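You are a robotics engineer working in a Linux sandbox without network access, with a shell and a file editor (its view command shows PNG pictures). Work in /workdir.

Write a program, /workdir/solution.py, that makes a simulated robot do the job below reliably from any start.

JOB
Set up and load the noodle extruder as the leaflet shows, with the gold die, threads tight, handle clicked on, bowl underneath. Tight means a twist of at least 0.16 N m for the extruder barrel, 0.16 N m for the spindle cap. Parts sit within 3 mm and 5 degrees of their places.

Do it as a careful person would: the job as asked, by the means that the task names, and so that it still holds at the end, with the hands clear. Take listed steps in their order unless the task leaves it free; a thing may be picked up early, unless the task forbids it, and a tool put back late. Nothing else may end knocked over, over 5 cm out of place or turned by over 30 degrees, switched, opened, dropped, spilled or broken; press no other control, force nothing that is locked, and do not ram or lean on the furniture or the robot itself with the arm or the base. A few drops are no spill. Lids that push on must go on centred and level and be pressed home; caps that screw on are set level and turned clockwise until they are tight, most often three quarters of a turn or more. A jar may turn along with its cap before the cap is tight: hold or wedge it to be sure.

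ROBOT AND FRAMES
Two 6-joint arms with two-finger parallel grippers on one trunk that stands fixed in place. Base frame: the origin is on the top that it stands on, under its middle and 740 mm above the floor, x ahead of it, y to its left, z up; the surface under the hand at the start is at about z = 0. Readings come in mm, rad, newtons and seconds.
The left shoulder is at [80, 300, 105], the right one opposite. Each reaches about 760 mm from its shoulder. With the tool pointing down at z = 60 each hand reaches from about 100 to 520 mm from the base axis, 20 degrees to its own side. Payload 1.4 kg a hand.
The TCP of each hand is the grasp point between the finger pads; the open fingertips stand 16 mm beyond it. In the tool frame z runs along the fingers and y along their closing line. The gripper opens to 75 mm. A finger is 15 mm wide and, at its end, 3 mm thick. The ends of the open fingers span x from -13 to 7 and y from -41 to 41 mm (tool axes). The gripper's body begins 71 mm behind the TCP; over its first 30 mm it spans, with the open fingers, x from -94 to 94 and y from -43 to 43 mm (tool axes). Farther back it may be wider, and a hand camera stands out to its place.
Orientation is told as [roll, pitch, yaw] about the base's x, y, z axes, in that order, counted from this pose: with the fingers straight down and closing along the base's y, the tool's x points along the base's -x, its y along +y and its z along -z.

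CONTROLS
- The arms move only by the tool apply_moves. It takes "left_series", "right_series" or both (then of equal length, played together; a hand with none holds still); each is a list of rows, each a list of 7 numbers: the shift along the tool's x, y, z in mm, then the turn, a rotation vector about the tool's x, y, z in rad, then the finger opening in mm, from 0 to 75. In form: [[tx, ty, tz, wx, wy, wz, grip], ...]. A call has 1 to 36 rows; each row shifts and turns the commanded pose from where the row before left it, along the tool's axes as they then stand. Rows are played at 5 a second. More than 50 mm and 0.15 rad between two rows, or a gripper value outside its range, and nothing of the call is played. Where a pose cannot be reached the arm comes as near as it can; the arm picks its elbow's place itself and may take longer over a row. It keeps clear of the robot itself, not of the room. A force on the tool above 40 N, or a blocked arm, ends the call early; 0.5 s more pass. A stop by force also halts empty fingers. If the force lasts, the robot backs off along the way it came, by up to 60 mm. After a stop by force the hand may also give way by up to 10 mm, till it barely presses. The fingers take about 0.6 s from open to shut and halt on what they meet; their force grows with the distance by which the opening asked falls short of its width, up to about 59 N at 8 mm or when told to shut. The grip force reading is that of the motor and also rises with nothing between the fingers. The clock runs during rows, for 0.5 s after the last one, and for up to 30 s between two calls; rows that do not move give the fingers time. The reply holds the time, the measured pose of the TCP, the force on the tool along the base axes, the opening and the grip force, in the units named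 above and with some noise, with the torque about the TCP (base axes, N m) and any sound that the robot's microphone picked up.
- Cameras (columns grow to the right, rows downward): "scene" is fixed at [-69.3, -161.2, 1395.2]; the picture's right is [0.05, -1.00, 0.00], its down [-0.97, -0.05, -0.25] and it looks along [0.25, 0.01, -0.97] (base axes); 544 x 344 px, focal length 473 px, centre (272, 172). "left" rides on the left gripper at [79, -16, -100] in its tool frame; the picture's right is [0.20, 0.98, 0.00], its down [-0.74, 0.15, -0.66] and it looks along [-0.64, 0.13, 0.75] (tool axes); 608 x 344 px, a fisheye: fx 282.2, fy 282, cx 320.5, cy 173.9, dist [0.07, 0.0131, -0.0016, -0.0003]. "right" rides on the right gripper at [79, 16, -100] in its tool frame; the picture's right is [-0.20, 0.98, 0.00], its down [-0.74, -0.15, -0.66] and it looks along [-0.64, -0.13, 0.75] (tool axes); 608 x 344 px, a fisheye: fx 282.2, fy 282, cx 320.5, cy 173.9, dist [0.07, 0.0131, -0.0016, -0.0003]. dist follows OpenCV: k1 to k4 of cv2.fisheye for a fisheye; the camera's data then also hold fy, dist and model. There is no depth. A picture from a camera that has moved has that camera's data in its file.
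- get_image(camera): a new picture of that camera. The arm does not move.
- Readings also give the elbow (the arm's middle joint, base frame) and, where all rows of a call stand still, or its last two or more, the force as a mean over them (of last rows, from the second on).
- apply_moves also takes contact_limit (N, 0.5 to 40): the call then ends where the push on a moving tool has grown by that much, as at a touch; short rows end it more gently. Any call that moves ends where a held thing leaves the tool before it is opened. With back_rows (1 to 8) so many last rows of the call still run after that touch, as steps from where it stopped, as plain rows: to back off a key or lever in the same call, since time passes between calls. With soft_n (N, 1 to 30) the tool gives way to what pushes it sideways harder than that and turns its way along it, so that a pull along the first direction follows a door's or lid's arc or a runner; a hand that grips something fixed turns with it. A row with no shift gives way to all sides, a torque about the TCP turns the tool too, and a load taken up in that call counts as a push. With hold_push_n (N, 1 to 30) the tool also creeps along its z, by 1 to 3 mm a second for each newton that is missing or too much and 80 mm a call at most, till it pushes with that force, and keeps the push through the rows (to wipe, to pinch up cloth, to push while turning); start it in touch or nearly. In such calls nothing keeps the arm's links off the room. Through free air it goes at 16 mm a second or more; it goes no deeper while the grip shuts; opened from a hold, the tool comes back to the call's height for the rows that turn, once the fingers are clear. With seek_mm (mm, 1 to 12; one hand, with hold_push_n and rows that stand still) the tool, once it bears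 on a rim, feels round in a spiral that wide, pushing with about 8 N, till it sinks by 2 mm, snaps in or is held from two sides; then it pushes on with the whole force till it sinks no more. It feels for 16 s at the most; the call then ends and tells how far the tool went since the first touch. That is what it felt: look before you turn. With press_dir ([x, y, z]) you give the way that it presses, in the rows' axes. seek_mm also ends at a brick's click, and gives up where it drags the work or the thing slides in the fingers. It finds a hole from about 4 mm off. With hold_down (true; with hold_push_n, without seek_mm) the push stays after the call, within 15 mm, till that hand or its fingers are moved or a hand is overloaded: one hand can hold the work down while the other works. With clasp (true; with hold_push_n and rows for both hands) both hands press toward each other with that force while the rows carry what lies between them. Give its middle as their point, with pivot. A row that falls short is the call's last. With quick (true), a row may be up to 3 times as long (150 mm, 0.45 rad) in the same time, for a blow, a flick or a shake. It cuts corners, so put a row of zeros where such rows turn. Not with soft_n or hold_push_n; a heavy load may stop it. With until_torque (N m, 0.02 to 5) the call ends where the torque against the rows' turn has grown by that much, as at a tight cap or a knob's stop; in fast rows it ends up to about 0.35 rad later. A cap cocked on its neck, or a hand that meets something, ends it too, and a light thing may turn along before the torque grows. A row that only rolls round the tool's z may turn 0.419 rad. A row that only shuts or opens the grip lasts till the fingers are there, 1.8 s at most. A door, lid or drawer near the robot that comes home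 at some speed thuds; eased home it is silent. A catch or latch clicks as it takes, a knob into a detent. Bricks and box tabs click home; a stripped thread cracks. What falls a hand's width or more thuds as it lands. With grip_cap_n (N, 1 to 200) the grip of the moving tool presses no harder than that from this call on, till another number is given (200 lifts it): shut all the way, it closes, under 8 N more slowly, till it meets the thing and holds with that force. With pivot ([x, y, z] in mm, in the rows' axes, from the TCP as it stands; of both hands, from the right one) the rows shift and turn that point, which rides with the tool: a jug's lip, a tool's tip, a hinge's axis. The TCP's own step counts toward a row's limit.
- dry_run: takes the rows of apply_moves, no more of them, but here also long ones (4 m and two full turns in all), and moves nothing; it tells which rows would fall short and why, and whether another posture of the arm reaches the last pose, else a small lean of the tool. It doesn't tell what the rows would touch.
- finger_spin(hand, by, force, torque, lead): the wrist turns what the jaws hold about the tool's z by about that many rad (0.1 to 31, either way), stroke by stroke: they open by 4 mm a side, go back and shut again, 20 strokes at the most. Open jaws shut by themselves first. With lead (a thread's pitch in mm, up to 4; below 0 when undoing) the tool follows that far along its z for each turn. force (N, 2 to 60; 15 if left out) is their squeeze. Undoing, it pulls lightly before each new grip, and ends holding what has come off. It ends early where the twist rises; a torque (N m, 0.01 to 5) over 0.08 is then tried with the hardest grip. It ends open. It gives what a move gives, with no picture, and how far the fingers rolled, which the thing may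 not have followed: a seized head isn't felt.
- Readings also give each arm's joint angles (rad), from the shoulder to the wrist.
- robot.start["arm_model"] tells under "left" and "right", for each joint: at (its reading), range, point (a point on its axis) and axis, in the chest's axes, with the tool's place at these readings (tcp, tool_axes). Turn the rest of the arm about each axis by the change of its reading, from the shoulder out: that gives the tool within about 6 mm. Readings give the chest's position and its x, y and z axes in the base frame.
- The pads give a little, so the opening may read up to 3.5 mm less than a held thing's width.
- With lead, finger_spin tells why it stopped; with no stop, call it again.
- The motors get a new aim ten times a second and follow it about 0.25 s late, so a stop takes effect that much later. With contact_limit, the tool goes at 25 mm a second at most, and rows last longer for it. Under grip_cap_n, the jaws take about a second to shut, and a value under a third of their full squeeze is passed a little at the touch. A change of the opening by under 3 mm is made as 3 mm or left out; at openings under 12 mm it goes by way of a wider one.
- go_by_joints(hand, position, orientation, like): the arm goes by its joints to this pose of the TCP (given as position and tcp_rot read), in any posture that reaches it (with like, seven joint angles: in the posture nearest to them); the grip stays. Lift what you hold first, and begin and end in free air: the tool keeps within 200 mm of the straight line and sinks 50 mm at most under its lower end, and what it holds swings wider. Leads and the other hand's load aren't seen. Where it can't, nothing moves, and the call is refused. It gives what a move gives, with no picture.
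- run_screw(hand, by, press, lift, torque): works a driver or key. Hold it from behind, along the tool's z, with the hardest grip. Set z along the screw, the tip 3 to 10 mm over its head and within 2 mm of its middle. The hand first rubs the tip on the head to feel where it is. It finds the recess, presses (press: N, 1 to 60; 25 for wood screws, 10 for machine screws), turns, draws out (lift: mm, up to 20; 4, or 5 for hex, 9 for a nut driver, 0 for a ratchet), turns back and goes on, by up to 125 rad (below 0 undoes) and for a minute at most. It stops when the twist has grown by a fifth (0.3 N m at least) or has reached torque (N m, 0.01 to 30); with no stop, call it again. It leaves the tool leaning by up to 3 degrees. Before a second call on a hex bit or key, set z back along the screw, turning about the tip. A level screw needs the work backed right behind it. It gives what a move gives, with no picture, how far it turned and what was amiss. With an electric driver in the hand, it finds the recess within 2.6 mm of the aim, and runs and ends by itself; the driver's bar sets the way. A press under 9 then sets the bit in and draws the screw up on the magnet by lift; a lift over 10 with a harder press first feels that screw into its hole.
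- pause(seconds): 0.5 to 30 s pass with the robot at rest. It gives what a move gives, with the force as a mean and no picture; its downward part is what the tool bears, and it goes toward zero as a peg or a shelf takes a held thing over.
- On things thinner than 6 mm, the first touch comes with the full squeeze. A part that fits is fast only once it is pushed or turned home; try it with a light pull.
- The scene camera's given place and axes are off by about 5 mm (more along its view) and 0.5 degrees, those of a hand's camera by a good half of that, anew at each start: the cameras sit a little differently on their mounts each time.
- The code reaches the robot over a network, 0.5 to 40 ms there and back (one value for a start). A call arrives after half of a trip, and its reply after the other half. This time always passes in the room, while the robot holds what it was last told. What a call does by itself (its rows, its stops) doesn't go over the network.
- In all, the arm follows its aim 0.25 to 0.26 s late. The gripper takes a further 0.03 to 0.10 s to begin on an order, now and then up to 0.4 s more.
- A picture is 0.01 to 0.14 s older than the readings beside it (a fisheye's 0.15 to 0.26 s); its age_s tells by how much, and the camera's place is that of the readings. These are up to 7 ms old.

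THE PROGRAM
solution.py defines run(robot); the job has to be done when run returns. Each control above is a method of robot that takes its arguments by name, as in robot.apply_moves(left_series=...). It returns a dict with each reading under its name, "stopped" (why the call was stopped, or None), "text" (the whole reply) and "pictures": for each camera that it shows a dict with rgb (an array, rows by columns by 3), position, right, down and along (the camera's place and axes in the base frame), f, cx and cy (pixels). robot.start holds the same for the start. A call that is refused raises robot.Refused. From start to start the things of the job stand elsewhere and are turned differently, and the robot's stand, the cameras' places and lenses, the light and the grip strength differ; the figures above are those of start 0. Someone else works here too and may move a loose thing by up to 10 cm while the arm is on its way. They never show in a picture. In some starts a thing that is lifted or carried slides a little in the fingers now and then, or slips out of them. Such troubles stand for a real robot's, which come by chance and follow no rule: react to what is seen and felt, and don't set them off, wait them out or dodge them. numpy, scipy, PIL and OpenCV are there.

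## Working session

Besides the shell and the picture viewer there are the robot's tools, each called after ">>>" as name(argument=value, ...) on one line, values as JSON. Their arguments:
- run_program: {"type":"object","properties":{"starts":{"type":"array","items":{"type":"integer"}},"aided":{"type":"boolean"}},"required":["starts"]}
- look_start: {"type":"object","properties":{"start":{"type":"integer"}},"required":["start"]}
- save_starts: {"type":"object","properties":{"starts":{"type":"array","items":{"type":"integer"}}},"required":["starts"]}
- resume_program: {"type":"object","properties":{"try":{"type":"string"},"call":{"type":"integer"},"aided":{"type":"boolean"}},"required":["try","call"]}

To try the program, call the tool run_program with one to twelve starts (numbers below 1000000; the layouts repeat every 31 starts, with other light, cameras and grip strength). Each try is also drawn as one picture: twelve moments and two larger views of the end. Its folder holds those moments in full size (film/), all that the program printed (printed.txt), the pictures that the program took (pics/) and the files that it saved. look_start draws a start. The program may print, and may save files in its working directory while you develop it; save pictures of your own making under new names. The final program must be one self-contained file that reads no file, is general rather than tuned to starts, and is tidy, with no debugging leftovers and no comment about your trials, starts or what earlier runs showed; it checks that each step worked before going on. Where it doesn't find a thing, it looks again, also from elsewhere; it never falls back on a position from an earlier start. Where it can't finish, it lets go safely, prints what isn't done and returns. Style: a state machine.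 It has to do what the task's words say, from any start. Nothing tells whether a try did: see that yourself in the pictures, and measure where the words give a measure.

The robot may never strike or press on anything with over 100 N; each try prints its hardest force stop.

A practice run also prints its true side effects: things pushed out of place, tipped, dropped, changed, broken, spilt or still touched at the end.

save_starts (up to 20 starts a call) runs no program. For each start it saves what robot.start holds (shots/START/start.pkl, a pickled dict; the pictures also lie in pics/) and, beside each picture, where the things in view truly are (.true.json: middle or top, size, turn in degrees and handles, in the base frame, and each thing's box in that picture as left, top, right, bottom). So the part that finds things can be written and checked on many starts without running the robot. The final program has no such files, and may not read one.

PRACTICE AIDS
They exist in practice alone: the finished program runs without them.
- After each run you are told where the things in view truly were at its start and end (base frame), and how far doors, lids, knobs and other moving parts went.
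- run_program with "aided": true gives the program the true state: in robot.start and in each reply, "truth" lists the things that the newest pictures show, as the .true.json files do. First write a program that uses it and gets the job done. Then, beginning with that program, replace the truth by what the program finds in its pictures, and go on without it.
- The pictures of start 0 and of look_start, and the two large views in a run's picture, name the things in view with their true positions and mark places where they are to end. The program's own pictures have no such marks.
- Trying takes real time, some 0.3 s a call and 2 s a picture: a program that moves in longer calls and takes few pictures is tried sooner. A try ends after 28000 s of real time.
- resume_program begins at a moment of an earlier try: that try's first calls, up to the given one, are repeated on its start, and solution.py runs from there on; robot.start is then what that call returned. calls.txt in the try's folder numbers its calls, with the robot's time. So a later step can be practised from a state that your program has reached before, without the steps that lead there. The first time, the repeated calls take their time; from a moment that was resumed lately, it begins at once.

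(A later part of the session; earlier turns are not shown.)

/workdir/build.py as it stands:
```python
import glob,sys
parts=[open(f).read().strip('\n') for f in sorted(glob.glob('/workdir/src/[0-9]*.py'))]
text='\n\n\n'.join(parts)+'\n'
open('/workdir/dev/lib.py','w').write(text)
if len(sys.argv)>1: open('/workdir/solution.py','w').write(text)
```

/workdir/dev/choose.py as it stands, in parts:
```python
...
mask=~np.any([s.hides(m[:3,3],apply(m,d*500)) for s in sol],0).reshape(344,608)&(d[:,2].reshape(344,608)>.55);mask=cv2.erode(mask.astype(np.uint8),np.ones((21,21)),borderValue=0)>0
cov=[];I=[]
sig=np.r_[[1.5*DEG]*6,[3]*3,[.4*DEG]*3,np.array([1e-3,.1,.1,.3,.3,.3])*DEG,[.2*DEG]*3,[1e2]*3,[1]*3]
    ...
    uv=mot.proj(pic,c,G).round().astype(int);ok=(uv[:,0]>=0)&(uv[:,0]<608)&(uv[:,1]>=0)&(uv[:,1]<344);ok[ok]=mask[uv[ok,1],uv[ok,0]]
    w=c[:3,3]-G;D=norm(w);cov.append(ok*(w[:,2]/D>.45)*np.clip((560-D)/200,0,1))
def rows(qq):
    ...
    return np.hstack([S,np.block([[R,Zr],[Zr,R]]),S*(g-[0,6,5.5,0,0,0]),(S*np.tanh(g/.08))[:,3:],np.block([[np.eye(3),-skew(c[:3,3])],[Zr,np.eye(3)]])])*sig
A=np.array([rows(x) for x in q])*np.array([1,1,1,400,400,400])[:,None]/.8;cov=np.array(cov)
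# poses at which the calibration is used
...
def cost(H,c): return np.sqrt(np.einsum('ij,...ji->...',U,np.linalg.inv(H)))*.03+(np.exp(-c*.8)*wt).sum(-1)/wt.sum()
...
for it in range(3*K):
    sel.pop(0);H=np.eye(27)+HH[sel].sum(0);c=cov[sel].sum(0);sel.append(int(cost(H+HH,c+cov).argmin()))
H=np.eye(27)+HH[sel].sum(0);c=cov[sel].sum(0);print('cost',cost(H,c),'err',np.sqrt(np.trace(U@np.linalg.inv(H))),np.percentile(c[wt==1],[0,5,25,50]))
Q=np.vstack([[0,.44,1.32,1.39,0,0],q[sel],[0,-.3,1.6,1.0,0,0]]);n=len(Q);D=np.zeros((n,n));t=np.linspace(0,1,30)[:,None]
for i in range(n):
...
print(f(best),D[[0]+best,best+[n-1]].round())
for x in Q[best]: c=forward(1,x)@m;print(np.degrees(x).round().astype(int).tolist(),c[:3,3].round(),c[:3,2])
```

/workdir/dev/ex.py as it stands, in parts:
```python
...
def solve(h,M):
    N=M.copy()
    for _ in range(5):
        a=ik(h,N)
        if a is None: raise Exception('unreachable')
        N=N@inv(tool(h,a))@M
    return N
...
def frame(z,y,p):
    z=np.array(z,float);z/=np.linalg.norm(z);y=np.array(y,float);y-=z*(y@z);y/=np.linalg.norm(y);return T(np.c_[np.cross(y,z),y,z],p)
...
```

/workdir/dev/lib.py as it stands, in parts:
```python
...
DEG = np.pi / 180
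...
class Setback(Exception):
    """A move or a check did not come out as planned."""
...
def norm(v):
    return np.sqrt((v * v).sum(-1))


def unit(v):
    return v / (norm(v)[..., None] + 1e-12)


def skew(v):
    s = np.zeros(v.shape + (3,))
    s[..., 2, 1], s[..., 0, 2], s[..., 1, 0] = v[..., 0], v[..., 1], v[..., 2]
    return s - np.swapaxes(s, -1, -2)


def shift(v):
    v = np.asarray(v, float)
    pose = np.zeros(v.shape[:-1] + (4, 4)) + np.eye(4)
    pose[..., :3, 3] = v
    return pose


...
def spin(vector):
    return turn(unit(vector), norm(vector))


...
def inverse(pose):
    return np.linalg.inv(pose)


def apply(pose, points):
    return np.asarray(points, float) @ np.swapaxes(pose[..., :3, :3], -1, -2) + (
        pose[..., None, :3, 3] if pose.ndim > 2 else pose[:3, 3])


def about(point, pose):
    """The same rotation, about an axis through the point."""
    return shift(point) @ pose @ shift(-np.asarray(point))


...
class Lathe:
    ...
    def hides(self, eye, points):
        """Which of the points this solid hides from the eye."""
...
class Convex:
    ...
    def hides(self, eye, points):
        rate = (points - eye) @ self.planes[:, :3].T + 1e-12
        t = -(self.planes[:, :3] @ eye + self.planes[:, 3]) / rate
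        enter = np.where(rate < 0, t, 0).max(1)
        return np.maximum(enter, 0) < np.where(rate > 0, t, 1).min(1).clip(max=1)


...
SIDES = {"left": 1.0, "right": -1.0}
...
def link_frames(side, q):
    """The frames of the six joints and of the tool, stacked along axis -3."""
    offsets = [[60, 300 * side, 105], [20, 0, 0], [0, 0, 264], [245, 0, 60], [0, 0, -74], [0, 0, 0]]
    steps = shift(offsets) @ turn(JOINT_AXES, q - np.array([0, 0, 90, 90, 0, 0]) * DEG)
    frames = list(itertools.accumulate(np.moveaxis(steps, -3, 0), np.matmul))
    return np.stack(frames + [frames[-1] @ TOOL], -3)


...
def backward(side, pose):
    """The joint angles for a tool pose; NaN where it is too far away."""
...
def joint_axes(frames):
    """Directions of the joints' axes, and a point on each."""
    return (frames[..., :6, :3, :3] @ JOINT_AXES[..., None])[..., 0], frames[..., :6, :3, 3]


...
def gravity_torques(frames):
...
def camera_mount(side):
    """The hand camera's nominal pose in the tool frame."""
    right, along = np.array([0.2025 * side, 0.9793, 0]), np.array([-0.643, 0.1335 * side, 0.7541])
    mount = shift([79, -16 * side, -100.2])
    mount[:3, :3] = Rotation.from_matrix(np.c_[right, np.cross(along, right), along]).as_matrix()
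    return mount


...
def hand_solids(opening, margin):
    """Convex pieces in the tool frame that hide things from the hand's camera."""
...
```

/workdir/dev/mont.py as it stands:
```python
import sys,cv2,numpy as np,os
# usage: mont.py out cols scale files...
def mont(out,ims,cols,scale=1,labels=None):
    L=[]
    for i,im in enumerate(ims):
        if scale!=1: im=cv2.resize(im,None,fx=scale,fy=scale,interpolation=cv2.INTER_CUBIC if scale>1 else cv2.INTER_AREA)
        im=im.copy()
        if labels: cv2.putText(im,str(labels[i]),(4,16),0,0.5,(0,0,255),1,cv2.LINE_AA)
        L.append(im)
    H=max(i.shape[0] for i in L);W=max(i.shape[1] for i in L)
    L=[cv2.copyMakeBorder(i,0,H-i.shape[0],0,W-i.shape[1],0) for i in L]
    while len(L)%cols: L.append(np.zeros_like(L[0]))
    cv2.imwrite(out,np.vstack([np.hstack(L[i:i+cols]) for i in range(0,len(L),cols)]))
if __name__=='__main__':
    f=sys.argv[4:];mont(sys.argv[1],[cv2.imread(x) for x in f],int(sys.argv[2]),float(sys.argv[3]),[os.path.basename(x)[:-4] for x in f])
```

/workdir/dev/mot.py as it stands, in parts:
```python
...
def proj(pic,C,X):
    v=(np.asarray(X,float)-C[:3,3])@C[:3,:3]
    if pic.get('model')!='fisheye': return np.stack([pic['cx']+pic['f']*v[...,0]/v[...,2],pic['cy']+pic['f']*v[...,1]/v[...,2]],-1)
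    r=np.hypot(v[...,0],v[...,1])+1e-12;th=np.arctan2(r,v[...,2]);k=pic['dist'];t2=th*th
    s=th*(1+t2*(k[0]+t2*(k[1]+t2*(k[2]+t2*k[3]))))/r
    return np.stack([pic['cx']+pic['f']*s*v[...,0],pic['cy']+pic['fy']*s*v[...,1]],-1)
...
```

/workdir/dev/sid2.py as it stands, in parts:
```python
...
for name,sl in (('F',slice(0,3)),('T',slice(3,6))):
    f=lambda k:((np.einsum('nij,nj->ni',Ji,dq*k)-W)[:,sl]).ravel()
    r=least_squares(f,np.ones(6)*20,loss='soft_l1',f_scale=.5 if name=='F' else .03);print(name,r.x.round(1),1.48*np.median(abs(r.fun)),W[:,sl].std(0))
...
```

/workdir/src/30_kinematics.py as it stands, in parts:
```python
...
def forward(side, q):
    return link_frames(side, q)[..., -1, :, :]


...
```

View /workdir/view/a.png

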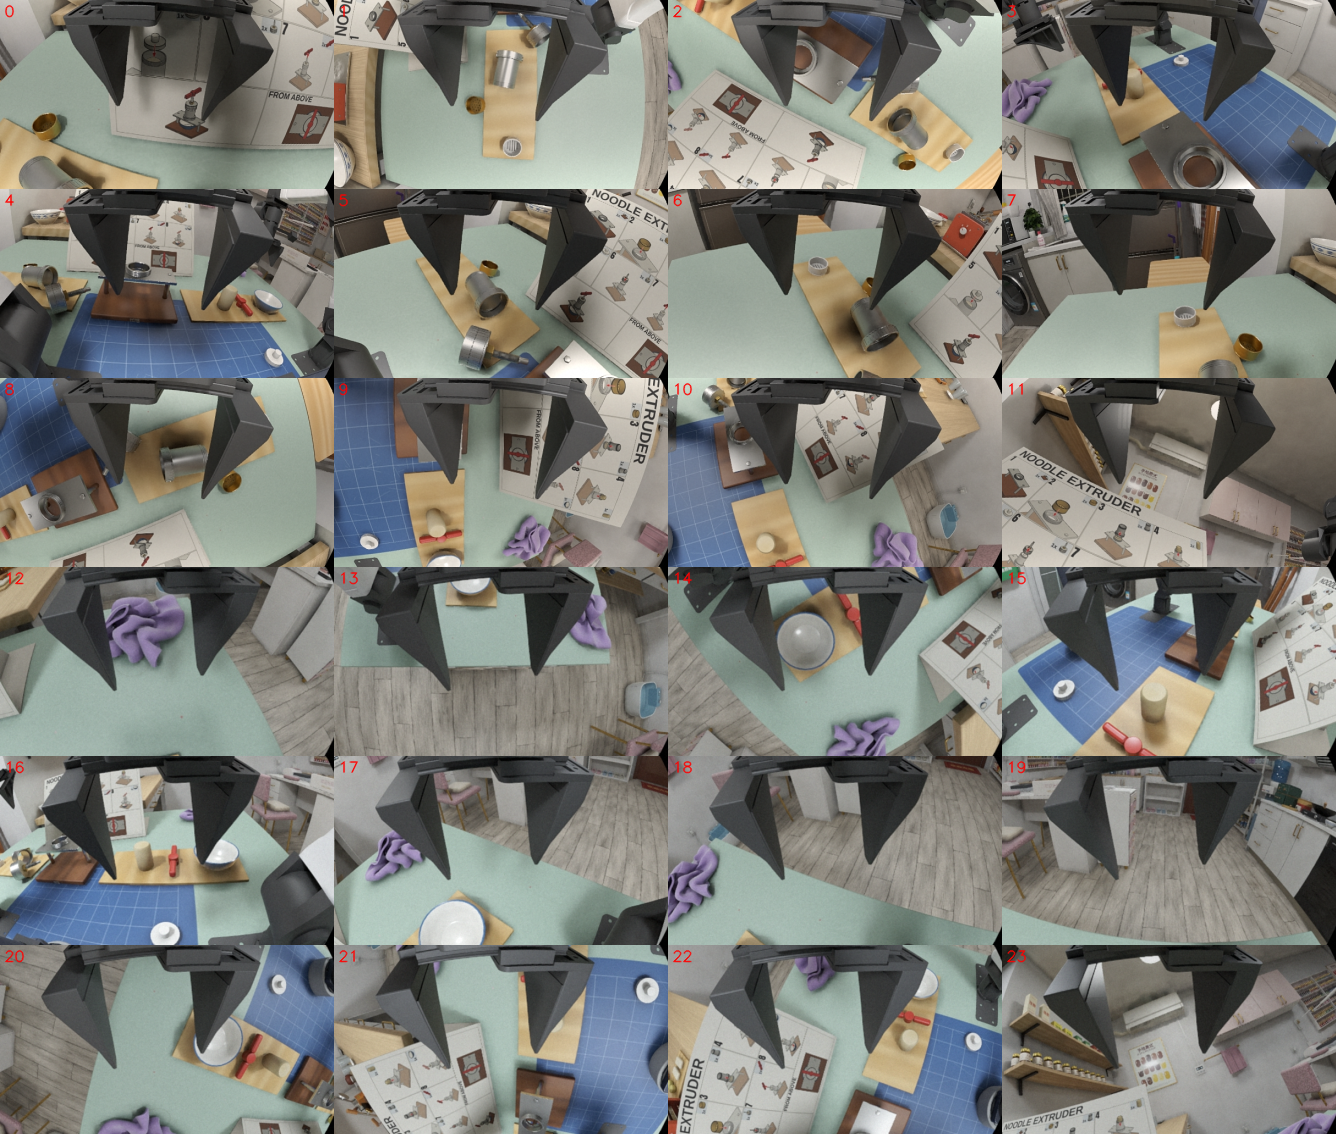

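```bash
cd /workdir/src; cat > 40_calibration.py <<'EOF'
# --------------------------------------------------- cameras and calibration

class Model:
    """Where an arm's tool and camera truly are at given joint readings.

    The rows of `values` are: joint offsets, bending per N m, play taken up by
    gravity, play taken up by the last move, camera mount, arm base.
    """
    SPREAD = np.array([[1.5 * DEG] * 6,
                       np.array([1e-3, 0.08, 0.08, 0.2, 0.2, 0.2]) * DEG,
                       np.array([1e-3, 1e-3, 1e-3, 0.15, 0.15, 0.15]) * DEG,
                       [0.1 * DEG] * 6,
                       [3, 3, 3, 0.4 * DEG, 0.4 * DEG, 0.4 * DEG],
                       [4, 4, 4, 0.7 * DEG, 0.7 * DEG, 1e-5]])

    def __init__(self, side):
        self.side, self.foot = side, np.array([60, 300 * side, 0])
        self.set_values(np.zeros((6, 6)))

    def set_values(self, values):
        self.values = values
        self.mount = camera_mount(self.side) @ shift(values[4, :3]) @ spin(values[4, 3:])
        self.base = shift(values[5, :3]) @ about(self.foot, spin(values[5, 3:]))

    def terms(self, q, way=0):
        load = gravity_torques(link_frames(self.side, q))
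        return np.stack([np.ones_like(q), load - [0, 6, 5.5, 0, 0, 0], np.tanh(load / 0.08),
                         way * (np.abs(load) < 0.15)], -2)

    def bias(self, q, way=0):
        return (self.values[:4] * self.terms(q, way)).sum(-2)

    def frames(self, q, way=0):
        return self.base @ link_frames(self.side, q + self.bias(q, way))

    def tool(self, q, way=0):
        return self.frames(q, way)[..., -1, :, :]

    def joints(self, pose):
        """The readings at which the tool truly is at the pose."""
        q = backward(self.side, inverse(self.base) @ pose)
        return q - self.bias(q - self.values[0])


class View:
    """A hand camera's picture and the state of its arm at the time."""

    def __init__(self, picture, model, q, way, opening):
        self.rgb = np.ascontiguousarray(picture["rgb"], np.uint8)
        self.focal = np.array([picture["f"], picture["fy"]])
        self.centre, self.bend = np.array([picture["cx"], picture["cy"]]), picture["dist"]
        self.size = np.array(self.rgb.shape[1::-1])
        self.lab = cv2.cvtColor(self.rgb.astype(np.float32) / 255, cv2.COLOR_RGB2Lab)
        self.model, self.q, self.way = model, q, way
        self.hand = hand_solids(opening, 1.3)
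        self.place(model.tool(q, way))

    def place(self, tool):
        self.tool, self.camera = tool, tool @ self.model.mount
        self.eye = self.camera[:3, 3]

    def stretch(self, angle):
        return 1 + angle ** 2 * np.polyval(self.bend[::-1], angle ** 2)

    def project(self, points):
        local = (points - self.eye) @ self.camera[:3, :3]
        off_axis = norm(local[..., :2]) + 1e-9
        angle = np.minimum(np.arctan2(off_axis, local[..., 2]), 1.5)
        return self.centre + self.focal * local[..., :2] * (angle * self.stretch(angle) / off_axis)[..., None]

    def rays(self, pixels):
        """Unit directions in the camera's frame."""
        flat = (pixels - self.centre) / self.focal
        angle = norm(flat)
        for _ in range(8):
            angle = norm(flat) / self.stretch(angle)
        return np.c_[unit(flat) * np.sin(angle)[:, None], np.cos(angle)]

    def shows(self, points):
        """Which points lie in the picture and not behind the hand."""
        pixels = self.project(points)
        inside = ((pixels > 3) & (pixels < self.size - 4)).all(1) & (norm(pixels - self.centre) < 325)
        local = apply(inverse(self.tool), points)
        return inside & ~np.any([solid.hides(self.model.mount[:3, 3], local) for solid in self.hand], 0)

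    def features(self):
        """Rays and descriptors of the SIFT features beside the hand."""
        sift = cv2.SIFT_create(1200, contrastThreshold=0.012)
        grid = np.mgrid[2:self.size[0]:4, 2:self.size[1]:4].T
        free = self.shows(apply(self.camera, 600 * self.rays(grid.reshape(-1, 2)))).reshape(grid.shape[:2])
        mask = cv2.erode(free.astype(np.uint8), np.ones((5, 5))).repeat(4, 0).repeat(4, 1)
        keys, words = sift.detectAndCompute(cv2.cvtColor(self.rgb, cv2.COLOR_RGB2GRAY), mask)
        if len(keys) < 2:
            return np.tile(Z, (2, 1)), np.zeros((2, 128), np.float32)
        return self.rays(np.array([key.pt for key in keys]) - 0.25), np.sqrt(words / words.sum(1, keepdims=True))


def match_features(a, b):
    likeness = a @ b.T
    index, best = np.arange(len(a)), likeness.argmax(1)
    first, mutual = likeness[index, best], likeness.argmax(0)[best] == index
    likeness[index, best] = 0
    good = mutual & (first > 0.88) & (1 - first < 0.65 * (1 - likeness.max(1)))
    return index[good], best[good]


def link_tracks(views, rays, matches, tolerance):
    """Chains the matches that fit the camera poses: view, track and ray of each sighting."""
    start = np.cumsum([0] + [len(r) for r in rays])
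    links = [np.zeros((0, 2), int)]
    for (i, j), (a, b) in matches.items():
        ray_a, ray_b = rays[i][a] @ views[i].camera[:3, :3].T, rays[j][b] @ views[j].camera[:3, :3].T
        base = unit(views[j].eye - views[i].eye)
        normal = unit(np.cross(base, ray_a))
        good = ((np.abs((normal * ray_b).sum(1)) < tolerance) & (ray_a @ base > ray_b @ base - tolerance)
                & ((np.cross(base, ray_b) * normal).sum(1) > 0))
        if good.sum() >= 5:
            links.append(np.c_[a[good] + start[i], b[good] + start[j]])
    links = np.vstack(links)
    graph = sparse.coo_matrix((np.ones(len(links)), links.T), shape=(start[-1], start[-1]))
    track = connected_components(graph, directed=False)[1]
    view = np.repeat(np.arange(len(views)), np.diff(start))
    length = np.bincount(track)
    distinct = np.bincount(np.unique(track * len(views) + view) // len(views))
    kept = np.flatnonzero(((length > 1) & (length == distinct))[track])
    kept = kept[np.argsort(track[kept], kind="stable")]
    return view[kept], np.unique(track[kept], return_inverse=True)[1], np.vstack(rays)[kept]


def camera_twists(view, slack):
    """Places a view by its model; returns how its camera moves with the model's values and its joints."""
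    model = view.model
    frames = model.frames(view.q + slack, view.way)
    view.place(frames[-1])
    axes, origins = joint_axes(frames)
    joints = np.vstack([np.cross(origins, axes).T, axes.T])
    own, none = view.camera[:3, :3], np.zeros((3, 3))
    mount = np.block([[own, skew(view.eye) @ own], [none, own]])
    base = np.block([[np.eye(3), skew(model.foot)], [none, np.eye(3)]])
    return np.hstack([joints * term for term in model.terms(view.q, view.way)] + [mount, base]), joints


def adjust_bundle(views, models, slack, sightings, scales, slack_spread):
    """Fits the arm models to feature tracks; returns the well-seen points.

    A point is held as a direction from its first camera and a nearness, so that
    far things help too. `slack` is each view's own small error in the joints.
    """
    view, track, ray = sightings
    count, tracks, shared = len(views), track.max() + 1, 36 * len(models)
    across = unit(np.cross(ray, Y))
    basis = np.stack([across, np.cross(ray, across)], 1) * views[0].focal[0]
    total = sparse.csr_matrix((np.ones(len(track)), (track, np.arange(len(track)))))
    first = np.searchsorted(track, np.arange(tracks))
    prior = np.r_[np.tile(Model.SPREAD.ravel(), len(models)), np.full(6 * count, slack_spread)] ** -2.0
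    rows, direction = np.arange(len(track) + 1), None
    for scale in scales:
        twists = np.zeros((count, 6, len(prior)))
        for i, v in enumerate(views):
            at, own = 36 * models.index(v.model), shared + 6 * i
            twists[i, :, at:at + 36], twists[i, :, own:own + 6] = camera_twists(v, slack[i])
        twists = twists.reshape(6 * count, -1)
        cameras = np.array([v.camera for v in views])[view]
        eyes, plane = cameras[:, :3, 3], basis @ np.swapaxes(cameras[:, :3, :3], 1, 2)
        seen, offset = np.einsum("nij,nj->ni", cameras[:, :3, :3], ray), eyes[first][track] - eyes
        if direction is None:
            direction = seen[first]
            miss, gain = (np.einsum("nij,nj->ni", plane, v) for v in (direction[track], offset))
            nearness = np.clip(-(total @ (miss * gain).sum(1)) / (total @ norm(gain) ** 2 + 1e-9), 1e-4, 1 / 80)
        near = nearness[track, None]
        sight = direction[track] + near * offset
        miss = np.einsum("nij,nj->ni", plane, unit(sight))
        error = norm(miss)
        weight = (1 + (error / scale) ** 2) ** -0.75 / max(0.5, scale / 2) * ((sight * seen).sum(1) > 0)
        slope = (plane - miss[..., None] * unit(sight)[:, None]) * (weight / norm(sight))[:, None, None]
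        tangent = np.swapaxes(plane[first], 1, 2) / views[0].focal[0]
        by_point = np.concatenate([slope @ tangent[track], slope @ offset[..., None] / 1000], 2)
        by_camera = np.concatenate([-slope * near[..., None], slope @ skew(sight + near * eyes)], 2)
        blocks = (total @ (np.swapaxes(by_point, 1, 2) @ by_point).reshape(-1, 9)).reshape(-1, 3, 3)
        give = sparse.bsr_matrix((np.linalg.inv(blocks + 0.01 * np.eye(3)), rows[:tracks], rows[:tracks + 1]))
        by_point = sparse.bsr_matrix((by_point, track, rows)).tocsr()
        by_camera = sparse.bsr_matrix((by_camera, view, rows), shape=(2 * len(view), 6 * count)).tocsr()
        residual, coupling = (miss * weight[:, None]).ravel(), by_camera.T @ by_point
        normal = (by_camera.T @ by_camera - coupling @ give @ coupling.T).toarray()
        gradient = by_camera.T @ residual - coupling @ (give @ (by_point.T @ residual))
        state = np.concatenate([m.values.ravel() for m in models] + [slack.ravel()])
        step = -np.linalg.solve(twists.T @ normal @ twists + np.diag(prior), twists.T @ gradient + prior * state)
        for model, change in zip(models, step[:shared].reshape(-1, 6, 6)):
            model.set_values(model.values + change)
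        slack += step[shared:].reshape(-1, 6)
        moved = twists @ step
        change = -(give @ (by_point.T @ residual + coupling.T @ moved)).reshape(-1, 3)
        moved = moved.reshape(-1, 6)[view[first]]
        nearness = nearness + change[:, 2] / 1000
        direction = (direction + np.einsum("nij,nj->ni", tangent, change[:, :2])
                     - nearness[:, None] * (moved[:, :3] + np.cross(moved[:, 3:], eyes[first])))
        nearness, direction = np.clip(nearness / norm(direction), -1e-3, 1 / 60), unit(direction)
    parallax = nearness * np.maximum.reduceat(norm(np.cross(offset, direction[track])), first)
    good = (total @ (error > 1.0) == 0) & (parallax > 0.25)
    return (eyes[first] + direction / np.maximum(nearness, 1e-5)[:, None])[good], np.bincount(track)[good]


def calibrate(views, models):
    """Fits the arm models to the views; returns feature points and how often each was seen."""
    rays, words = zip(*(view.features() for view in views))
    matches = {(i, j): match_features(words[i], words[j]) for i, j in itertools.combinations(range(len(views)), 2)}
    slack = np.zeros((len(views), 6))
    for tolerance, scales, spread in ((0.18, (30, 20, 12, 8, 5, 3), 0.03), (0.03, (4, 3, 2, 1.5, 1.5), 0.1),
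                                      (0.01, (1.5, 1, 1, 1, 1, 1), 0.12)):
        sightings = link_tracks(views, rays, matches, tolerance)
        if len(sightings[0]) < 100:
            raise Setback("too few features to calibrate the arms")
        points, seen = adjust_bundle(views, models, slack, sightings, scales, spread * DEG)
    for view, own in zip(views, slack):
        view.place(view.model.tool(view.q + own, view.way))
    return points, seen
EOF
cd ..; python3 build.py; cat > dev/off.py <<'EOF'
import sys,os;os.environ['OMP_NUM_THREADS']=os.environ['OPENBLAS_NUM_THREADS']='1';sys.path.insert(0,'/workdir/dev')
from lib import *
import lib,pickle,glob,time,json
from mont import mont
cv2.setNumThreads(1);np.set_printoptions(precision=2,suppress=True,linewidth=200)
def load(start):
    S=pickle.load(open(sorted(glob.glob(f'/workdir/runs/*start{start}/survey.pkl'))[-1],'rb'));models={h:Model(s) for h,s in SIDES.items()}
    V=[View(v['pic'],models[v['h']],v['q'],np.sign(v['q']-v['prev'])*(abs(v['q']-v['prev'])>.02),v['w']) for v in S]
    tr={t['name']:t for v in S for t in v['truth'] or []}
    return V,list(models.values()),tr
EOF
cat > dev/t2.py <<'EOF'
from off import *
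for s in sys.argv[1:]:
    V,M,tr=load(s);t=time.time();P,n=calibrate(V,M);print(s,len(P),(n>2).sum(),'t',round(time.time()-t,1))
    for m in M: v=m.values;print('  ',np.degrees(v[0]),'|',np.degrees(v[1,1:]),np.degrees(v[2,3:]),np.degrees(v[3]),'|',v[4,:3].round(1),np.degrees(v[4,3:]),v[5,:3].round(1),np.degrees(v[5,3:5]))
    k=(abs(P[:,2])<20)&(P[:,0]<650)&(P[:,0]>0)&(abs(P[:,1])<700);print('   ',k.sum(),np.histogram(P[k,2],np.arange(-12,17))[0])
    pickle.dump((V,M,tr,P,n),open(f'/tmp/cal{s}.pkl','wb'))
EOF
cd dev; python3 t2.py 31 32 33 > /tmp/a & python3 t2.py 34 35 36 > /tmp/b; wait; cat /tmp/a /tmp/b
```

```text
31 605 312 t 2.7
   [ 1.17  0.41  0.76  1.42 -1.1  -0.76] | [0.03 0.03 0.27 0.11 0.  ] [0.11 0.11 0.01] [-0.12  0.    0.   -0.11  0.   -0.08] | [-0.6  1.   5. ] [-0.16 -0.14 -0.04] [ 1.8  2.  -0.8] [ 0.08 -0.26]
   [ 1.55  0.53 -0.23 -1.09 -1.25 -2.92] | [ 0.03 -0.01  0.32  0.1   0.01] [0.05 0.17 0.05] [-0.07  0.    0.   -0.02 -0.1  -0.05] | [1.7 2.1 3.9] [-0.25 -0.13  0.09] [-1.8 -2.   0.8] [0.17 0.26]
    63 [ 0  0  0  0  0  1  1  1  2  2  2  5 10  1  2  6  4  3  3  1  1  2  2  4  1  1  1  3]
32 557 217 t 2.8
   [-0.65  0.01  0.12 -0.11  0.5   2.01] | [ 0.05  0.    0.09  0.22 -0.01] [ 0.11  0.12 -0.07] [-0.09  0.    0.    0.   -0.1   0.02] | [ 1.9 -0.7 -0.4] [-0.05  0.17 -0.13] [-1.   2.   0.2] [-0.08  0.37]
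   [-0.81  0.54  0.47  1.01  1.7  -1.33] | [ 0.04  0.01  0.01  0.26 -0.  ] [ 0.04  0.23 -0.01] [-0.05  0.    0.   -0.01 -0.02  0.03] | [1.4 0.4 3.1] [-0.08  0.04  0.1 ] [ 1.  -2.  -0.2] [ 0.01 -0.36]
    85 [ 0  0  1  0  0  0  0  0  2  3  4  7 10  5 10  6  5  2  7  6  4  1  2  2  2  3  2  0]
33 582 255 t 3.0
   [-2.79 -2.05 -3.37 -4.39 -0.72  2.27] | [ 0.09 -0.13 -0.99 -0.2   0.09] [ 0.01 -0.16  0.5 ] [-0.29  0.    0.    0.39  0.44 -1.28] | [ 3.5  7.3 -8.7] [ 0.02  0.22 -0.2 ] [-3.4  4.1 -5. ] [2.   1.27]
   [-2.27  0.   -0.73  0.6   0.69  1.  ] | [ 0.05  0.08  0.15  0.04 -0.02] [-0.02  0.12 -0.13] [-0.15  0.    0.   -0.05 -0.12 -0.  ] | [ 1.9 -1.2 -0.9] [-0.56  0.16 -0.06] [ 3.4 -4.1  5. ] [-0.38 -1.27]
    20 [0 0 0 0 0 0 0 0 0 0 0 0 0 0 1 0 0 1 0 1 0 0 1 0 1 2 1 4]
34 683 335 t 3.0
   [ 0.68  0.76  0.24 -0.22 -1.83  2.08] | [ 0.08  0.01  0.06  0.23 -0.01] [ 0.09  0.18 -0.06] [-0.04  0.    0.   -0.01 -0.01  0.01] | [1.4 2.8 7.9] [-0.17  0.11 -0.2 ] [ 0.8  1.  -0.9] [ 0.27 -0.26]
   [ 0.56  0.65  0.12 -1.14 -1.03  0.38] | [ 0.05 -0.    0.32  0.13 -0.  ] [ 0.04  0.16 -0.01] [-0.1   0.    0.    0.01 -0.02 -0.02] | [1.1 0.8 0.5] [ 0.15  0.08 -0.02] [-0.8 -1.   0.9] [0.01 0.26]
    78 [0 1 2 0 0 1 4 1 0 7 5 5 8 3 3 2 6 5 2 3 1 4 2 0 4 0 2 0]
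35 576 269 t 2.8
   [ 1.02  0.56  0.67 -0.34  0.64 -0.53] | [ 0.03 -0.01  0.21  0.21  0.  ] [0.11 0.21 0.02] [-0.1   0.    0.   -0.05  0.04  0.01] | [1.5 0.  0.4] [-0.27 -0.12 -0.14] [1.9 1.2 0.2] [-0.06 -0.29]
   [ 1.73  0.22  0.03 -4.15 -0.8  -1.4 ] | [ 0.02  0.01  0.08 -0.02  0.01] [-0.    0.15  0.06] [-0.09  0.    0.   -0.05 -0.02 -0.08] | [ 1.2 -0.8  2.2] [-0.08 -0.01  0.07] [-1.9 -1.1 -0.2] [0.01 0.29]
    68 [0 0 0 1 0 1 3 2 1 5 5 2 2 2 3 2 2 3 2 1 1 3 4 1 4 3 2 2]
36 599 210 t 2.8
   [-0.05  0.36  0.44  4.07  0.56  0.67] | [0.04 0.05 0.02 0.15 0.01] [0.   0.14 0.07] [-0.08  0.    0.   -0.03 -0.06  0.03] | [4.5 0.9 2.5] [-0.23  0.09 -0.23] [-0.6 -0.7 -0.7] [-0.12 -0.25]
   [-0.84  0.36 -0.08  5.34  1.04  0.06] | [ 0.06 -0.01  0.26  0.13 -0.03] [ 0.18  0.28 -0.18] [-0.25  0.    0.   -0.03 -0.11  0.11] | [-0.   0.8 -2.5] [-0.31  0.22  0.19] [0.6 0.7 0.7] [0.35 0.25]
    117 [ 1  0  0  1  0  0  0  0  1  1  5  4  6  3 11 11 11  4  6  1  4  8  5  2  9  3  8  3]
```

```bash
cd /workdir/dev; cat > t3.py <<'EOF'
from off import *
V,M,tr,P,n=pickle.load(open('/tmp/cal31.pkl','rb'))
rays,words=zip(*(v.features() for v in V));print([len(r) for r in rays])
for ratio,mn in ((.65,.88),(.8,.85),(.9,.8)):
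  A=np.zeros((24,24),int);B=A.copy()
  for i,j in itertools.combinations(range(24),2):
    L=words[i]@words[j].T;k=np.arange(len(L));b=L.argmax(1);f=L[k,b];mu=L.argmax(0)[b]==k;L[k,b]=0;g=mu&(f>mn)&(1-f<ratio*(1-L.max(1)))
    ra,rb=rays[i][k[g]]@V[i].camera[:3,:3].T,rays[j][b[g]]@V[j].camera[:3,:3].T;t=unit(V[j].eye-V[i].eye);nn=unit(np.cross(t,ra))
    A[i,j]=g.sum();B[i,j]=((abs((nn*rb).sum(1))<.008)&(ra@t>rb@t)&((np.cross(t,rb)*nn).sum(1)>0)).sum()
  print(ratio,A.sum(),B.sum(),(B+B.T).sum(0),(B+B.T).max(0))
EOF
python3 t3.py
```

```text
[433, 683, 565, 673, 629, 456, 456, 592, 464, 759, 766, 871, 386, 757, 699, 774, 775, 693, 568, 687, 602, 733, 697, 925]
0.65 7221 2672 [160   6 267 101 188  71  43  24  34 611 511 349  88  22 515 212 250 221  84  94  46 583 477 387] [ 27   5  47  24  27  12  13  13   8 111  93 107  22  13  70  36  58  45  45  42  13 111  89 101]
0.8 17769 3218 [216  18 317 140 231  98  57  31  56 736 599 429 110  37 586 254 302 258  97 111  75 684 545 449] [ 36   6  55  26  31  17  16  16  13 132  99 119  26  19  84  40  61  48  48  48  19 132 101 111]
0.9 31885 3573 [253  23 346 168 258 114  76  33  76 799 651 472 121  49 645 285 343 277 108 121 107 743 593 485] [ 40   6  59  29  34  21  21  17  16 151 103 124  27  22  88  43  67  52  50  52  22 151 103 124]
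```

```bash
cd /workdir; python3 - <<'EOF'
s=open('dev/choose.py').read()
s=s.replace("cov=[];I=[]","cov=[];I=[];rich=[];LF=np.array([(470+.36*z,y,z) for y in (-160,-80,0,80,160) for z in (20,90,160,230)],float)")
s=s.replace("    w=c[:3,3]-G;","""    uv=mot.proj(pic,c,LF).round().astype(int);o2=(uv[:,0]>=0)&(uv[:,0]<608)&(uv[:,1]>=0)&(uv[:,1]<344);o2[o2]=mask[uv[o2,1],uv[o2,0]]
    rich.append(np.clip((o2*(unit(c[:3,3]-LF)@[-.94,0,.34]>.55)).mean()*2,.1,1))
    w=c[:3,3]-G;""")
s=s.replace("cov=np.array(cov)","cov=np.array(cov);A*=np.array(rich)[:,None,None]").replace("*.03+","*.06+").replace("N=60000","N=90000")
s=s.replace("sel.append(int(cost(H+HH,c+cov).argmin()))","sel.append(int((cost(H+HH,c+cov)+(abs(q[:,None]-q[sel]).max(2).min(1)<.35)).argmin()))")
s=s.replace("Q=np.vstack([[0,.44,1.32,1.39,0,0],q[sel],[0,-.3,1.6,1.0,0,0]])","Q=np.vstack([[0,.44,1.32,1.39,0,0],q[sel],np.array([15,-20,100,70,0,0])*DEG])").replace("30000","90000").replace("28000","85000")
s=s.replace("for x in Q[best]: c=forward(1,x)@m;print(np.degrees(x).round().astype(int).tolist(),c[:3,3].round(),c[:3,2])","print(np.degrees(Q[best]).round().astype(int).tolist());print(np.array(rich)[sel][np.array(best)-1])")
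open('dev/choose.py','w').write(s)
EOF
export OMP_NUM_THREADS=1; python3 dev/choose.py 1 17 & python3 dev/choose.py 2 17 > /tmp/c2; wait; cat /tmp/c2
```

```text
10633
cost 0.11447763239901149 err 1.1154171568003008 [1.8  3.34 4.13 4.86]
125.3539340384525 [14.  2.  7.  9.  5. 11.  9.  2. 11. 10.  2.  7. 12.  7.  8.  5.  4.  2.]
[[-8, -8, 118, 81, 44, -89], [-4, -34, 128, 75, 48, -101], [-69, -16, 133, 75, 60, -82], [-63, -35, 122, 73, 24, -50], [-45, -18, 108, 82, -18, -57], [-83, -31, 117, 81, 16, 63], [48, -17, 111, 81, -8, 2], [12, -26, 116, 78, -2, 27], [-51, -8, 131, -26, 15, 64], [-9, -21, 137, 18, -57, 99], [8, -30, 133, 56, -58, 85], [61, -33, 137, 65, -52, 90], [-35, 18, 58, 79, -19, 89], [-58, -3, 95, 72, 21, 70], [44, -6, 98, 79, -39, -43], [81, -29, 121, 78, -19, -69], [34, -34, 115, 69, -14, -25]]
[0.1 0.1 0.9 1.  1.  0.4 0.1 0.3 1.  1.  1.  0.1 1.  1.  1.  0.6 1. ]
10651
cost 0.12227557874773534 err 1.1854969109630697 [1.62 2.96 3.86 4.7 ]
124.08484625830424 [ 3. 10. 10.  7.  7.  2. 10.  8.  6. 12.  4.  9. 12.  3.  4. 12.  2.  3.]
[[2, -1, 96, 65, -8, -1], [-57, -36, 148, -13, 26, 69], [-38, 12, 74, 79, -19, 88], [13, -15, 128, 75, -59, 69], [54, -39, 146, 50, -60, 105], [63, -32, 133, 75, -49, 83], [24, -22, 109, 71, 21, 72], [-3, -28, 118, 80, 1, 42], [-73, -38, 114, 78, 12, 67], [-52, 13, 72, 79, -12, -50], [-65, -33, 121, 68, 9, -61], [-63, 9, 118, -14, 62, -57], [-61, -13, 121, 77, 51, -81], [-31, -19, 131, 77, 47, -88], [11, -7, 110, 78, 42, -103], [66, -31, 120, 82, -8, -71], [40, -24, 110, 82, -15, -46]]
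[1.  1.  0.7 0.7 0.4 0.1 0.1 0.4 0.8 0.9 1.  1.  1.  0.2 0.1 0.4 1. ]
```

```bash
cd /workdir; python3 - <<'EOF'
import re
s=open('dev/survey.py').read()
s=re.sub(r"SURVEY=np.array\(.*\)\*DEG","SURVEY=np.array([[-8,-8,118,81,44,-89],[-4,-34,128,75,48,-101],[-69,-16,133,75,60,-82],[-63,-35,122,73,24,-50],[-45,-18,108,82,-18,-57],[-83,-31,117,81,16,63],[48,-17,111,81,-8,2],[12,-26,116,78,-2,27],[-51,-8,131,-26,15,64],[-9,-21,137,18,-57,99],[8,-30,133,56,-58,85],[61,-33,137,65,-52,90],[-35,18,58,79,-19,89],[-58,-3,95,72,21,70],[44,-6,98,79,-39,-43],[81,-29,121,78,-19,-69],[34,-34,115,69,-14,-25]])*DEG",s)
open('dev/survey.py','w').write(s);open('solution.py','w').write(s)
p='src/40_calibration.py';s=open(p).read()
s=s.replace('''        if good.sum() >= 5:
''','''        if tolerance > 0.05:
            good[good] = agreeing(rays[i][a[good]], rays[j][b[good]])
        if good.sum() >= 5:
''').replace('''def link_tracks(''','''def agreeing(a, b):
    """Which pairs of rays fit one relative camera pose, whatever it is."""
    if len(a) >= 14:
        inliers = cv2.findEssentialMat(a[:, :2] / a[:, 2:], b[:, :2] / b[:, 2:], np.eye(3), cv2.USAC_FAST, 0.99, 0.005)[1]
        if inliers is not None and inliers.sum() >= 13:
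            return inliers.ravel() > 0
    return False


def link_tracks(''').replace("0.65 * (1","0.72 * (1")
open(p,'w').write(s)
EOF
python3 build.py
```

```text
(no output)
```

>>> run_program(starts=[37,38,39,40,41,42], aided=true)

```text
start 37: the program ran to its end; ended at 83 s after 70 calls; force stops 0; side effects: none; picture: runs/028_start37/film.png
truly, at the start (base frame, mm): noodle extruder stand middle [278.0, 48.0, 47.0], turned -105.0 degrees; round hole die middle [265.0, 277.0, 19.0], turned -146.0 degrees; buckwheat dough roll middle [330.0, -106.0, 39.0], turned 111.0 degrees; extruder piston middle [234.0, -157.0, 17.0], turned -42.0 degrees; blue noodle bowl middle [301.0, -344.0, 26.0], turned -92.0 degrees; extruder barrel middle [417.0, 211.0, 28.0], turned -49.0 degrees; spindle cap middle [213.0, 376.0, 37.0], turned 167.0 degrees; spindle handle middle [309.0, -248.0, 19.0], turned -92.0 degrees; dough board middle [309.0, -242.0, 4.0], turned -92.0 degrees; extruder parts board middle [296.0, 365.0, 4.0], turned -115.0 degrees; slotted die middle [341.0, 485.0, 19.0], turned -115.0 degrees; purple towel middle [641.0, -390.0, 23.0], its own corners [[645.0, -309.0, 3.0], [530.0, -407.0, 9.0], [741.0, -449.0, 3.0], [609.0, -316.0, 48.0]], 27% lying open; noodle extruder leaflet middle [596.0, 22.0, 133.0], turned -96.0 degrees
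truly, at the end (base frame, mm): noodle extruder stand middle [278.0, 48.0, 47.0], turned -105.0 degrees; round hole die middle [265.0, 277.0, 19.0], turned -146.0 degrees; buckwheat dough roll middle [330.0, -106.0, 39.0], turned 111.0 degrees; extruder piston middle [234.0, -157.0, 17.0], turned -42.0 degrees; blue noodle bowl middle [301.0, -344.0, 26.0], turned -92.0 degrees; extruder barrel middle [417.0, 211.0, 28.0], turned -49.0 degrees; spindle cap middle [213.0, 376.0, 37.0], turned 167.0 degrees; spindle handle middle [309.0, -248.0, 19.0], turned -92.0 degrees; extruder parts board middle [296.0, 365.0, 4.0], turned -115.0 degrees; slotted die middle [341.0, 485.0, 19.0], turned -115.0 degrees; dough board middle [309.0, -242.0, 4.0], turned -92.0 degrees; purple towel middle [641.0, -390.0, 23.0], its own corners [[645.0, -309.0, 3.0], [530.0, -407.0, 9.0], [741.0, -449.0, 3.0], [609.0, -316.0, 48.0]], 27% lying open

start 38: the program ran to its end; ended at 85 s after 70 calls; force stops 0; side effects: none; picture: runs/028_start38/film.png
truly, at the start (base frame, mm): noodle extruder stand middle [319.0, 9.0, 47.0], turned -75.0 degrees; round hole die middle [360.0, 202.0, 19.0], turned 135.0 degrees; buckwheat dough roll middle [311.0, -132.0, 39.0], turned 89.0 degrees; extruder piston middle [338.0, -215.0, 20.0], turned -93.0 degrees; blue noodle bowl middle [295.0, -397.0, 26.0], turned -90.0 degrees; extruder barrel middle [180.0, 331.0, 28.0], turned -89.0 degrees; spindle cap middle [447.0, 361.0, 21.0], turned -15.0 degrees; spindle handle middle [300.0, -301.0, 19.0], turned -90.0 degrees; extruder parts board middle [303.0, 330.0, 4.0], turned -73.0 degrees; dough board middle [300.0, -295.0, 4.0], turned -90.0 degrees;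 slotted die middle [255.0, 449.0, 19.0], turned -73.0 degrees; purple towel middle [641.0, -440.0, 23.0], its own corners [[645.0, -359.0, 3.0], [530.0, -457.0, 9.0], [741.0, -499.0, 3.0], [609.0, -366.0, 48.0]], 27% lying open; noodle extruder leaflet middle [559.0, 35.0, 133.0], turned -97.0 degrees
truly, at the end (base frame, mm): noodle extruder stand middle [319.0, 9.0, 47.0], turned -75.0 degrees; round hole die middle [360.0, 202.0, 19.0], turned 135.0 degrees; buckwheat dough roll middle [311.0, -132.0, 39.0], turned 89.0 degrees; extruder piston middle [338.0, -215.0, 20.0], turned -93.0 degrees; blue noodle bowl middle [295.0, -397.0, 26.0], turned -90.0 degrees; extruder barrel middle [180.0, 331.0, 28.0], turned -89.0 degrees; spindle cap middle [447.0, 361.0, 21.0], turned -15.0 degrees; spindle handle middle [300.0, -301.0, 19.0], turned -90.0 degrees; extruder parts board middle [303.0, 330.0, 4.0], turned -73.0 degrees; slotted die middle [255.0, 449.0, 19.0], turned -73.0 degrees; dough board middle [300.0, -295.0, 4.0], turned -90.0 degrees; purple towel middle [641.0, -440.0, 23.0], its own corners [[645.0, -359.0, 3.0], [530.0, -457.0, 9.0], [741.0, -499.0, 3.0], [609.0, -366.0, 48.0]], 27% lying open; noodle extruder leaflet middle [559.0, 35.0, 133.0], turned -97.0 degrees

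start 39: the program ran to its end; ended at 84 s after 70 calls; force stops 0; side effects: none; picture: runs/028_start39/film.png
truly, at the start (base frame, mm): noodle extruder stand middle [290.0, 105.0, 47.0], turned -90.0 degrees; round hole die middle [451.0, 366.0, 11.0], turned -154.0 degrees; buckwheat dough roll middle [303.0, -130.0, 39.0], turned 60.0 degrees; extruder piston middle [240.0, -49.0, 17.0], turned -159.0 degrees; blue noodle bowl middle [414.0, -314.0, 24.0], turned 4.0 degrees; extruder barrel middle [374.0, 251.0, 28.0], turned -110.0 degrees; spindle cap middle [165.0, 537.0, 24.0], turned 169.0 degrees; spindle handle middle [329.0, -209.0, 19.0], turned -86.0 degrees; dough board middle [329.0, -203.0, 4.0], turned -86.0 degrees; extruder parts board middle [280.0, 430.0, 4.0], turned -85.0 degrees; noodle extruder leaflet middle [561.0, 99.0, 133.0], turned -85.0 degrees; purple towel middle [641.0, -340.0, 23.0], its own corners [[645.0, -259.0, 3.0], [530.0, -357.0, 9.0], [741.0, -399.0, 3.0], [609.0, -266.0, 48.0]], 27% lying open; slotted die middle [259.0, 557.0, 19.0], turned -85.0 degrees
truly, at the end (base frame, mm): noodle extruder stand middle [290.0, 105.0, 47.0], turned -90.0 degrees; round hole die middle [451.0, 366.0, 11.0], turned -154.0 degrees; buckwheat dough roll middle [303.0, -130.0, 39.0], turned 60.0 degrees; extruder piston middle [240.0, -49.0, 17.0], turned -159.0 degrees; blue noodle bowl middle [414.0, -314.0, 24.0], turned 4.0 degrees; extruder barrel middle [374.0, 251.0, 28.0], turned -110.0 degrees; spindle cap middle [165.0, 537.0, 24.0], turned 169.0 degrees; spindle handle middle [329.0, -209.0, 19.0], turned -86.0 degrees; extruder parts board middle [280.0, 430.0, 4.0], turned -85.0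 degrees; dough board middle [329.0, -203.0, 4.0], turned -86.0 degrees; slotted die middle [259.0, 557.0, 19.0], turned -85.0 degrees; noodle extruder leaflet middle [561.0, 99.0, 133.0], turned -85.0 degrees; purple towel middle [641.0, -340.0, 23.0], its own corners [[645.0, -259.0, 3.0], [530.0, -357.0, 9.0], [741.0, -399.0, 3.0], [609.0, -266.0, 48.0]], 27% lying open

start 40: the program ran to its end; ended at 85 s after 70 calls; force stops 0; side effects: none; picture: runs/028_start40/film.png
truly, at the start (base frame, mm): noodle extruder stand middle [258.0, 1.0, 47.0], turned -89.0 degrees; round hole die middle [396.0, 242.0, 11.0], turned 119.0 degrees; buckwheat dough roll middle [322.0, -133.0, 39.0], turned 144.0 degrees; extruder piston middle [102.0, -142.0, 12.0], turned -116.0 degrees; blue noodle bowl middle [295.0, -397.0, 26.0], turned -90.0 degrees; extruder barrel middle [169.0, 311.0, 28.0], turned -78.0 degrees; spindle cap middle [347.0, 378.0, 29.0], turned -98.0 degrees; spindle handle middle [300.0, -301.0, 19.0], turned -90.0 degrees; dough board middle [300.0, -295.0, 4.0], turned -90.0 degrees; extruder parts board middle [281.0, 319.0, 4.0], turned -74.0 degrees; slotted die middle [236.0, 439.0, 19.0], turned -74.0 degrees; purple towel middle [641.0, -440.0, 23.0], its own corners [[645.0, -359.0, 3.0], [530.0, -457.0, 9.0], [741.0, -499.0, 3.0], [609.0, -366.0, 48.0]], 27% lying open; noodle extruder leaflet middle [562.0, 32.0, 133.0], turned -85.0 degrees
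truly, at the end (base frame, mm): noodle extruder stand middle [258.0, 1.0, 47.0], turned -89.0 degrees; round hole die middle [396.0, 242.0, 11.0], turned 119.0 degrees; buckwheat dough roll middle [322.0, -133.0, 39.0], turned 144.0 degrees; blue noodle bowl middle [295.0, -397.0, 26.0], turned -90.0 degrees; extruder barrel middle [169.0, 311.0, 28.0], turned -78.0 degrees; spindle cap middle [347.0, 378.0, 29.0], turned -98.0 degrees; spindle handle middle [300.0, -301.0, 19.0], turned -90.0 degrees; extruder parts board middle [281.0, 319.0, 4.0], turned -74.0 degrees; dough board middle [300.0, -295.0, 4.0], turned -90.0 degrees; slotted die middle [236.0, 439.0, 19.0], turned -74.0 degrees; purple towel middle [641.0, -440.0, 23.0], its own corners [[645.0, -359.0, 3.0], [530.0, -457.0, 9.0], [741.0, -499.0, 3.0], [609.0, -366.0, 48.0]], 27% lying open; noodle extruder leaflet middle [562.0, 32.0, 133.0], turned -85.0 degrees

start 41: the program ran to its end; ended at 84 s after 70 calls; force stops 0; side effects: none; picture: runs/028_start41/film.png
truly, at the start (base frame, mm): noodle extruder stand middle [297.0, 209.0, 47.0], turned -77.0 degrees; round hole die middle [372.0, 571.0, 18.0], turned -31.0 degrees; buckwheat dough roll middle [214.0, 88.0, 19.0], turned -96.0 degrees; extruder piston middle [271.0, -20.0, 20.0], turned 4.0 degrees; blue noodle bowl middle [311.0, -196.0, 26.0], turned -93.0 degrees; extruder barrel middle [123.0, 456.0, 28.0], turned 35.0 degrees; spindle cap middle [372.0, 450.0, 29.0], turned -165.0 degrees; spindle handle middle [322.0, -101.0, 19.0], turned -93.0 degrees; noodle extruder leaflet middle [589.0, 229.0, 133.0], turned -91.0 degrees; dough board middle [322.0, -95.0, 4.0], turned -93.0 degrees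; purple towel middle [641.0, -240.0, 23.0], its own corners [[645.0, -159.0, 3.0], [530.0, -257.0, 9.0], [741.0, -299.0, 3.0], [609.0, -166.0, 48.0]], 27% lying open; extruder parts board middle [300.0, 542.0, 4.0], turned -94.0 degrees; slotted die middle [298.0, 671.0, 19.0], turned -94.0 degrees
truly, at the end (base frame, mm): noodle extruder stand middle [297.0, 209.0, 47.0], turned -77.0 degrees; round hole die middle [372.0, 571.0, 18.0], turned -31.0 degrees; buckwheat dough roll middle [214.0, 88.0, 19.0], turned -96.0 degrees; extruder piston middle [271.0, -20.0, 20.0], turned 4.0 degrees; blue noodle bowl middle [311.0, -196.0, 26.0], turned -93.0 degrees; extruder barrel middle [123.0, 456.0, 28.0], turned 35.0 degrees; spindle cap middle [372.0, 450.0, 29.0], turned -165.0 degrees; spindle handle middle [322.0, -101.0, 19.0], turned -93.0 degrees; extruder parts board middle [300.0, 542.0, 4.0], turned -94.0 degrees; dough board middle [322.0, -95.0, 4.0], turned -93.0 degrees; noodle extruder leaflet middle [589.0, 229.0, 133.0], turned -91.0 degrees; slotted die middle [298.0, 671.0, 19.0], turned -94.0 degrees; purple towel middle [641.0, -240.0, 23.0], its own corners [[645.0, -159.0, 3.0], [530.0, -257.0, 9.0], [741.0, -299.0, 3.0], [609.0, -166.0, 48.0]], 27% lying open

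start 42: the program ran to its end; ended at 83 s after 70 calls; force stops 0; side effects: none; picture: runs/028_start42/film.png
truly, at the start (base frame, mm): noodle extruder stand middle [207.0, 73.0, 47.0], turned -97.0 degrees; round hole die middle [186.0, 388.0, 17.0], turned 56.0 degrees; buckwheat dough roll middle [128.0, -131.0, 19.0], turned -92.0 degrees; extruder piston middle [293.0, -167.0, 20.0], turned 97.0 degrees; blue noodle bowl middle [245.0, -347.0, 26.0], turned -90.0 degrees; extruder barrel middle [313.0, 393.0, 36.0], turned -79.0 degrees; spindle cap middle [390.0, 114.0, 21.0], turned 120.0 degrees; spindle handle middle [250.0, -251.0, 19.0], turned -90.0 degrees; dough board middle [250.0, -245.0, 4.0], turned -90.0 degrees; extruder parts board middle [256.0, 370.0, 4.0], turned -97.0 degrees; purple towel middle [591.0, -390.0, 23.0], its own corners [[595.0, -309.0, 3.0], [480.0, -407.0, 9.0], [691.0, -449.0, 3.0], [559.0, -316.0, 48.0]], 27% lying open; slotted die middle [262.0, 498.0, 19.0], turned -97.0 degrees; noodle extruder leaflet middle [515.0, 35.0, 133.0], turned -103.0 degrees
truly, at the end (base frame, mm): noodle extruder stand middle [207.0, 73.0, 47.0], turned -97.0 degrees; round hole die middle [186.0, 388.0, 17.0], turned 56.0 degrees; extruder piston middle [293.0, -167.0, 20.0], turned 97.0 degrees; blue noodle bowl middle [245.0, -347.0, 26.0], turned -90.0 degrees; extruder barrel middle [313.0, 393.0, 36.0], turned -79.0 degrees; spindle cap middle [390.0, 114.0, 21.0], turned 120.0 degrees; spindle handle middle [250.0, -251.0, 19.0], turned -90.0 degrees; extruder parts board middle [256.0, 370.0, 4.0], turned -97.0 degrees; slotted die middle [262.0, 498.0, 19.0], turned -97.0 degrees; dough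 board middle [250.0, -245.0, 4.0], turned -90.0 degrees; purple towel middle [591.0, -390.0, 23.0], its own corners [[595.0, -309.0, 3.0], [480.0, -407.0, 9.0], [691.0, -449.0, 3.0], [559.0, -316.0, 48.0]], 27% lying open; noodle extruder leaflet middle [515.0, 35.0, 133.0], turned -103.0 degrees
```

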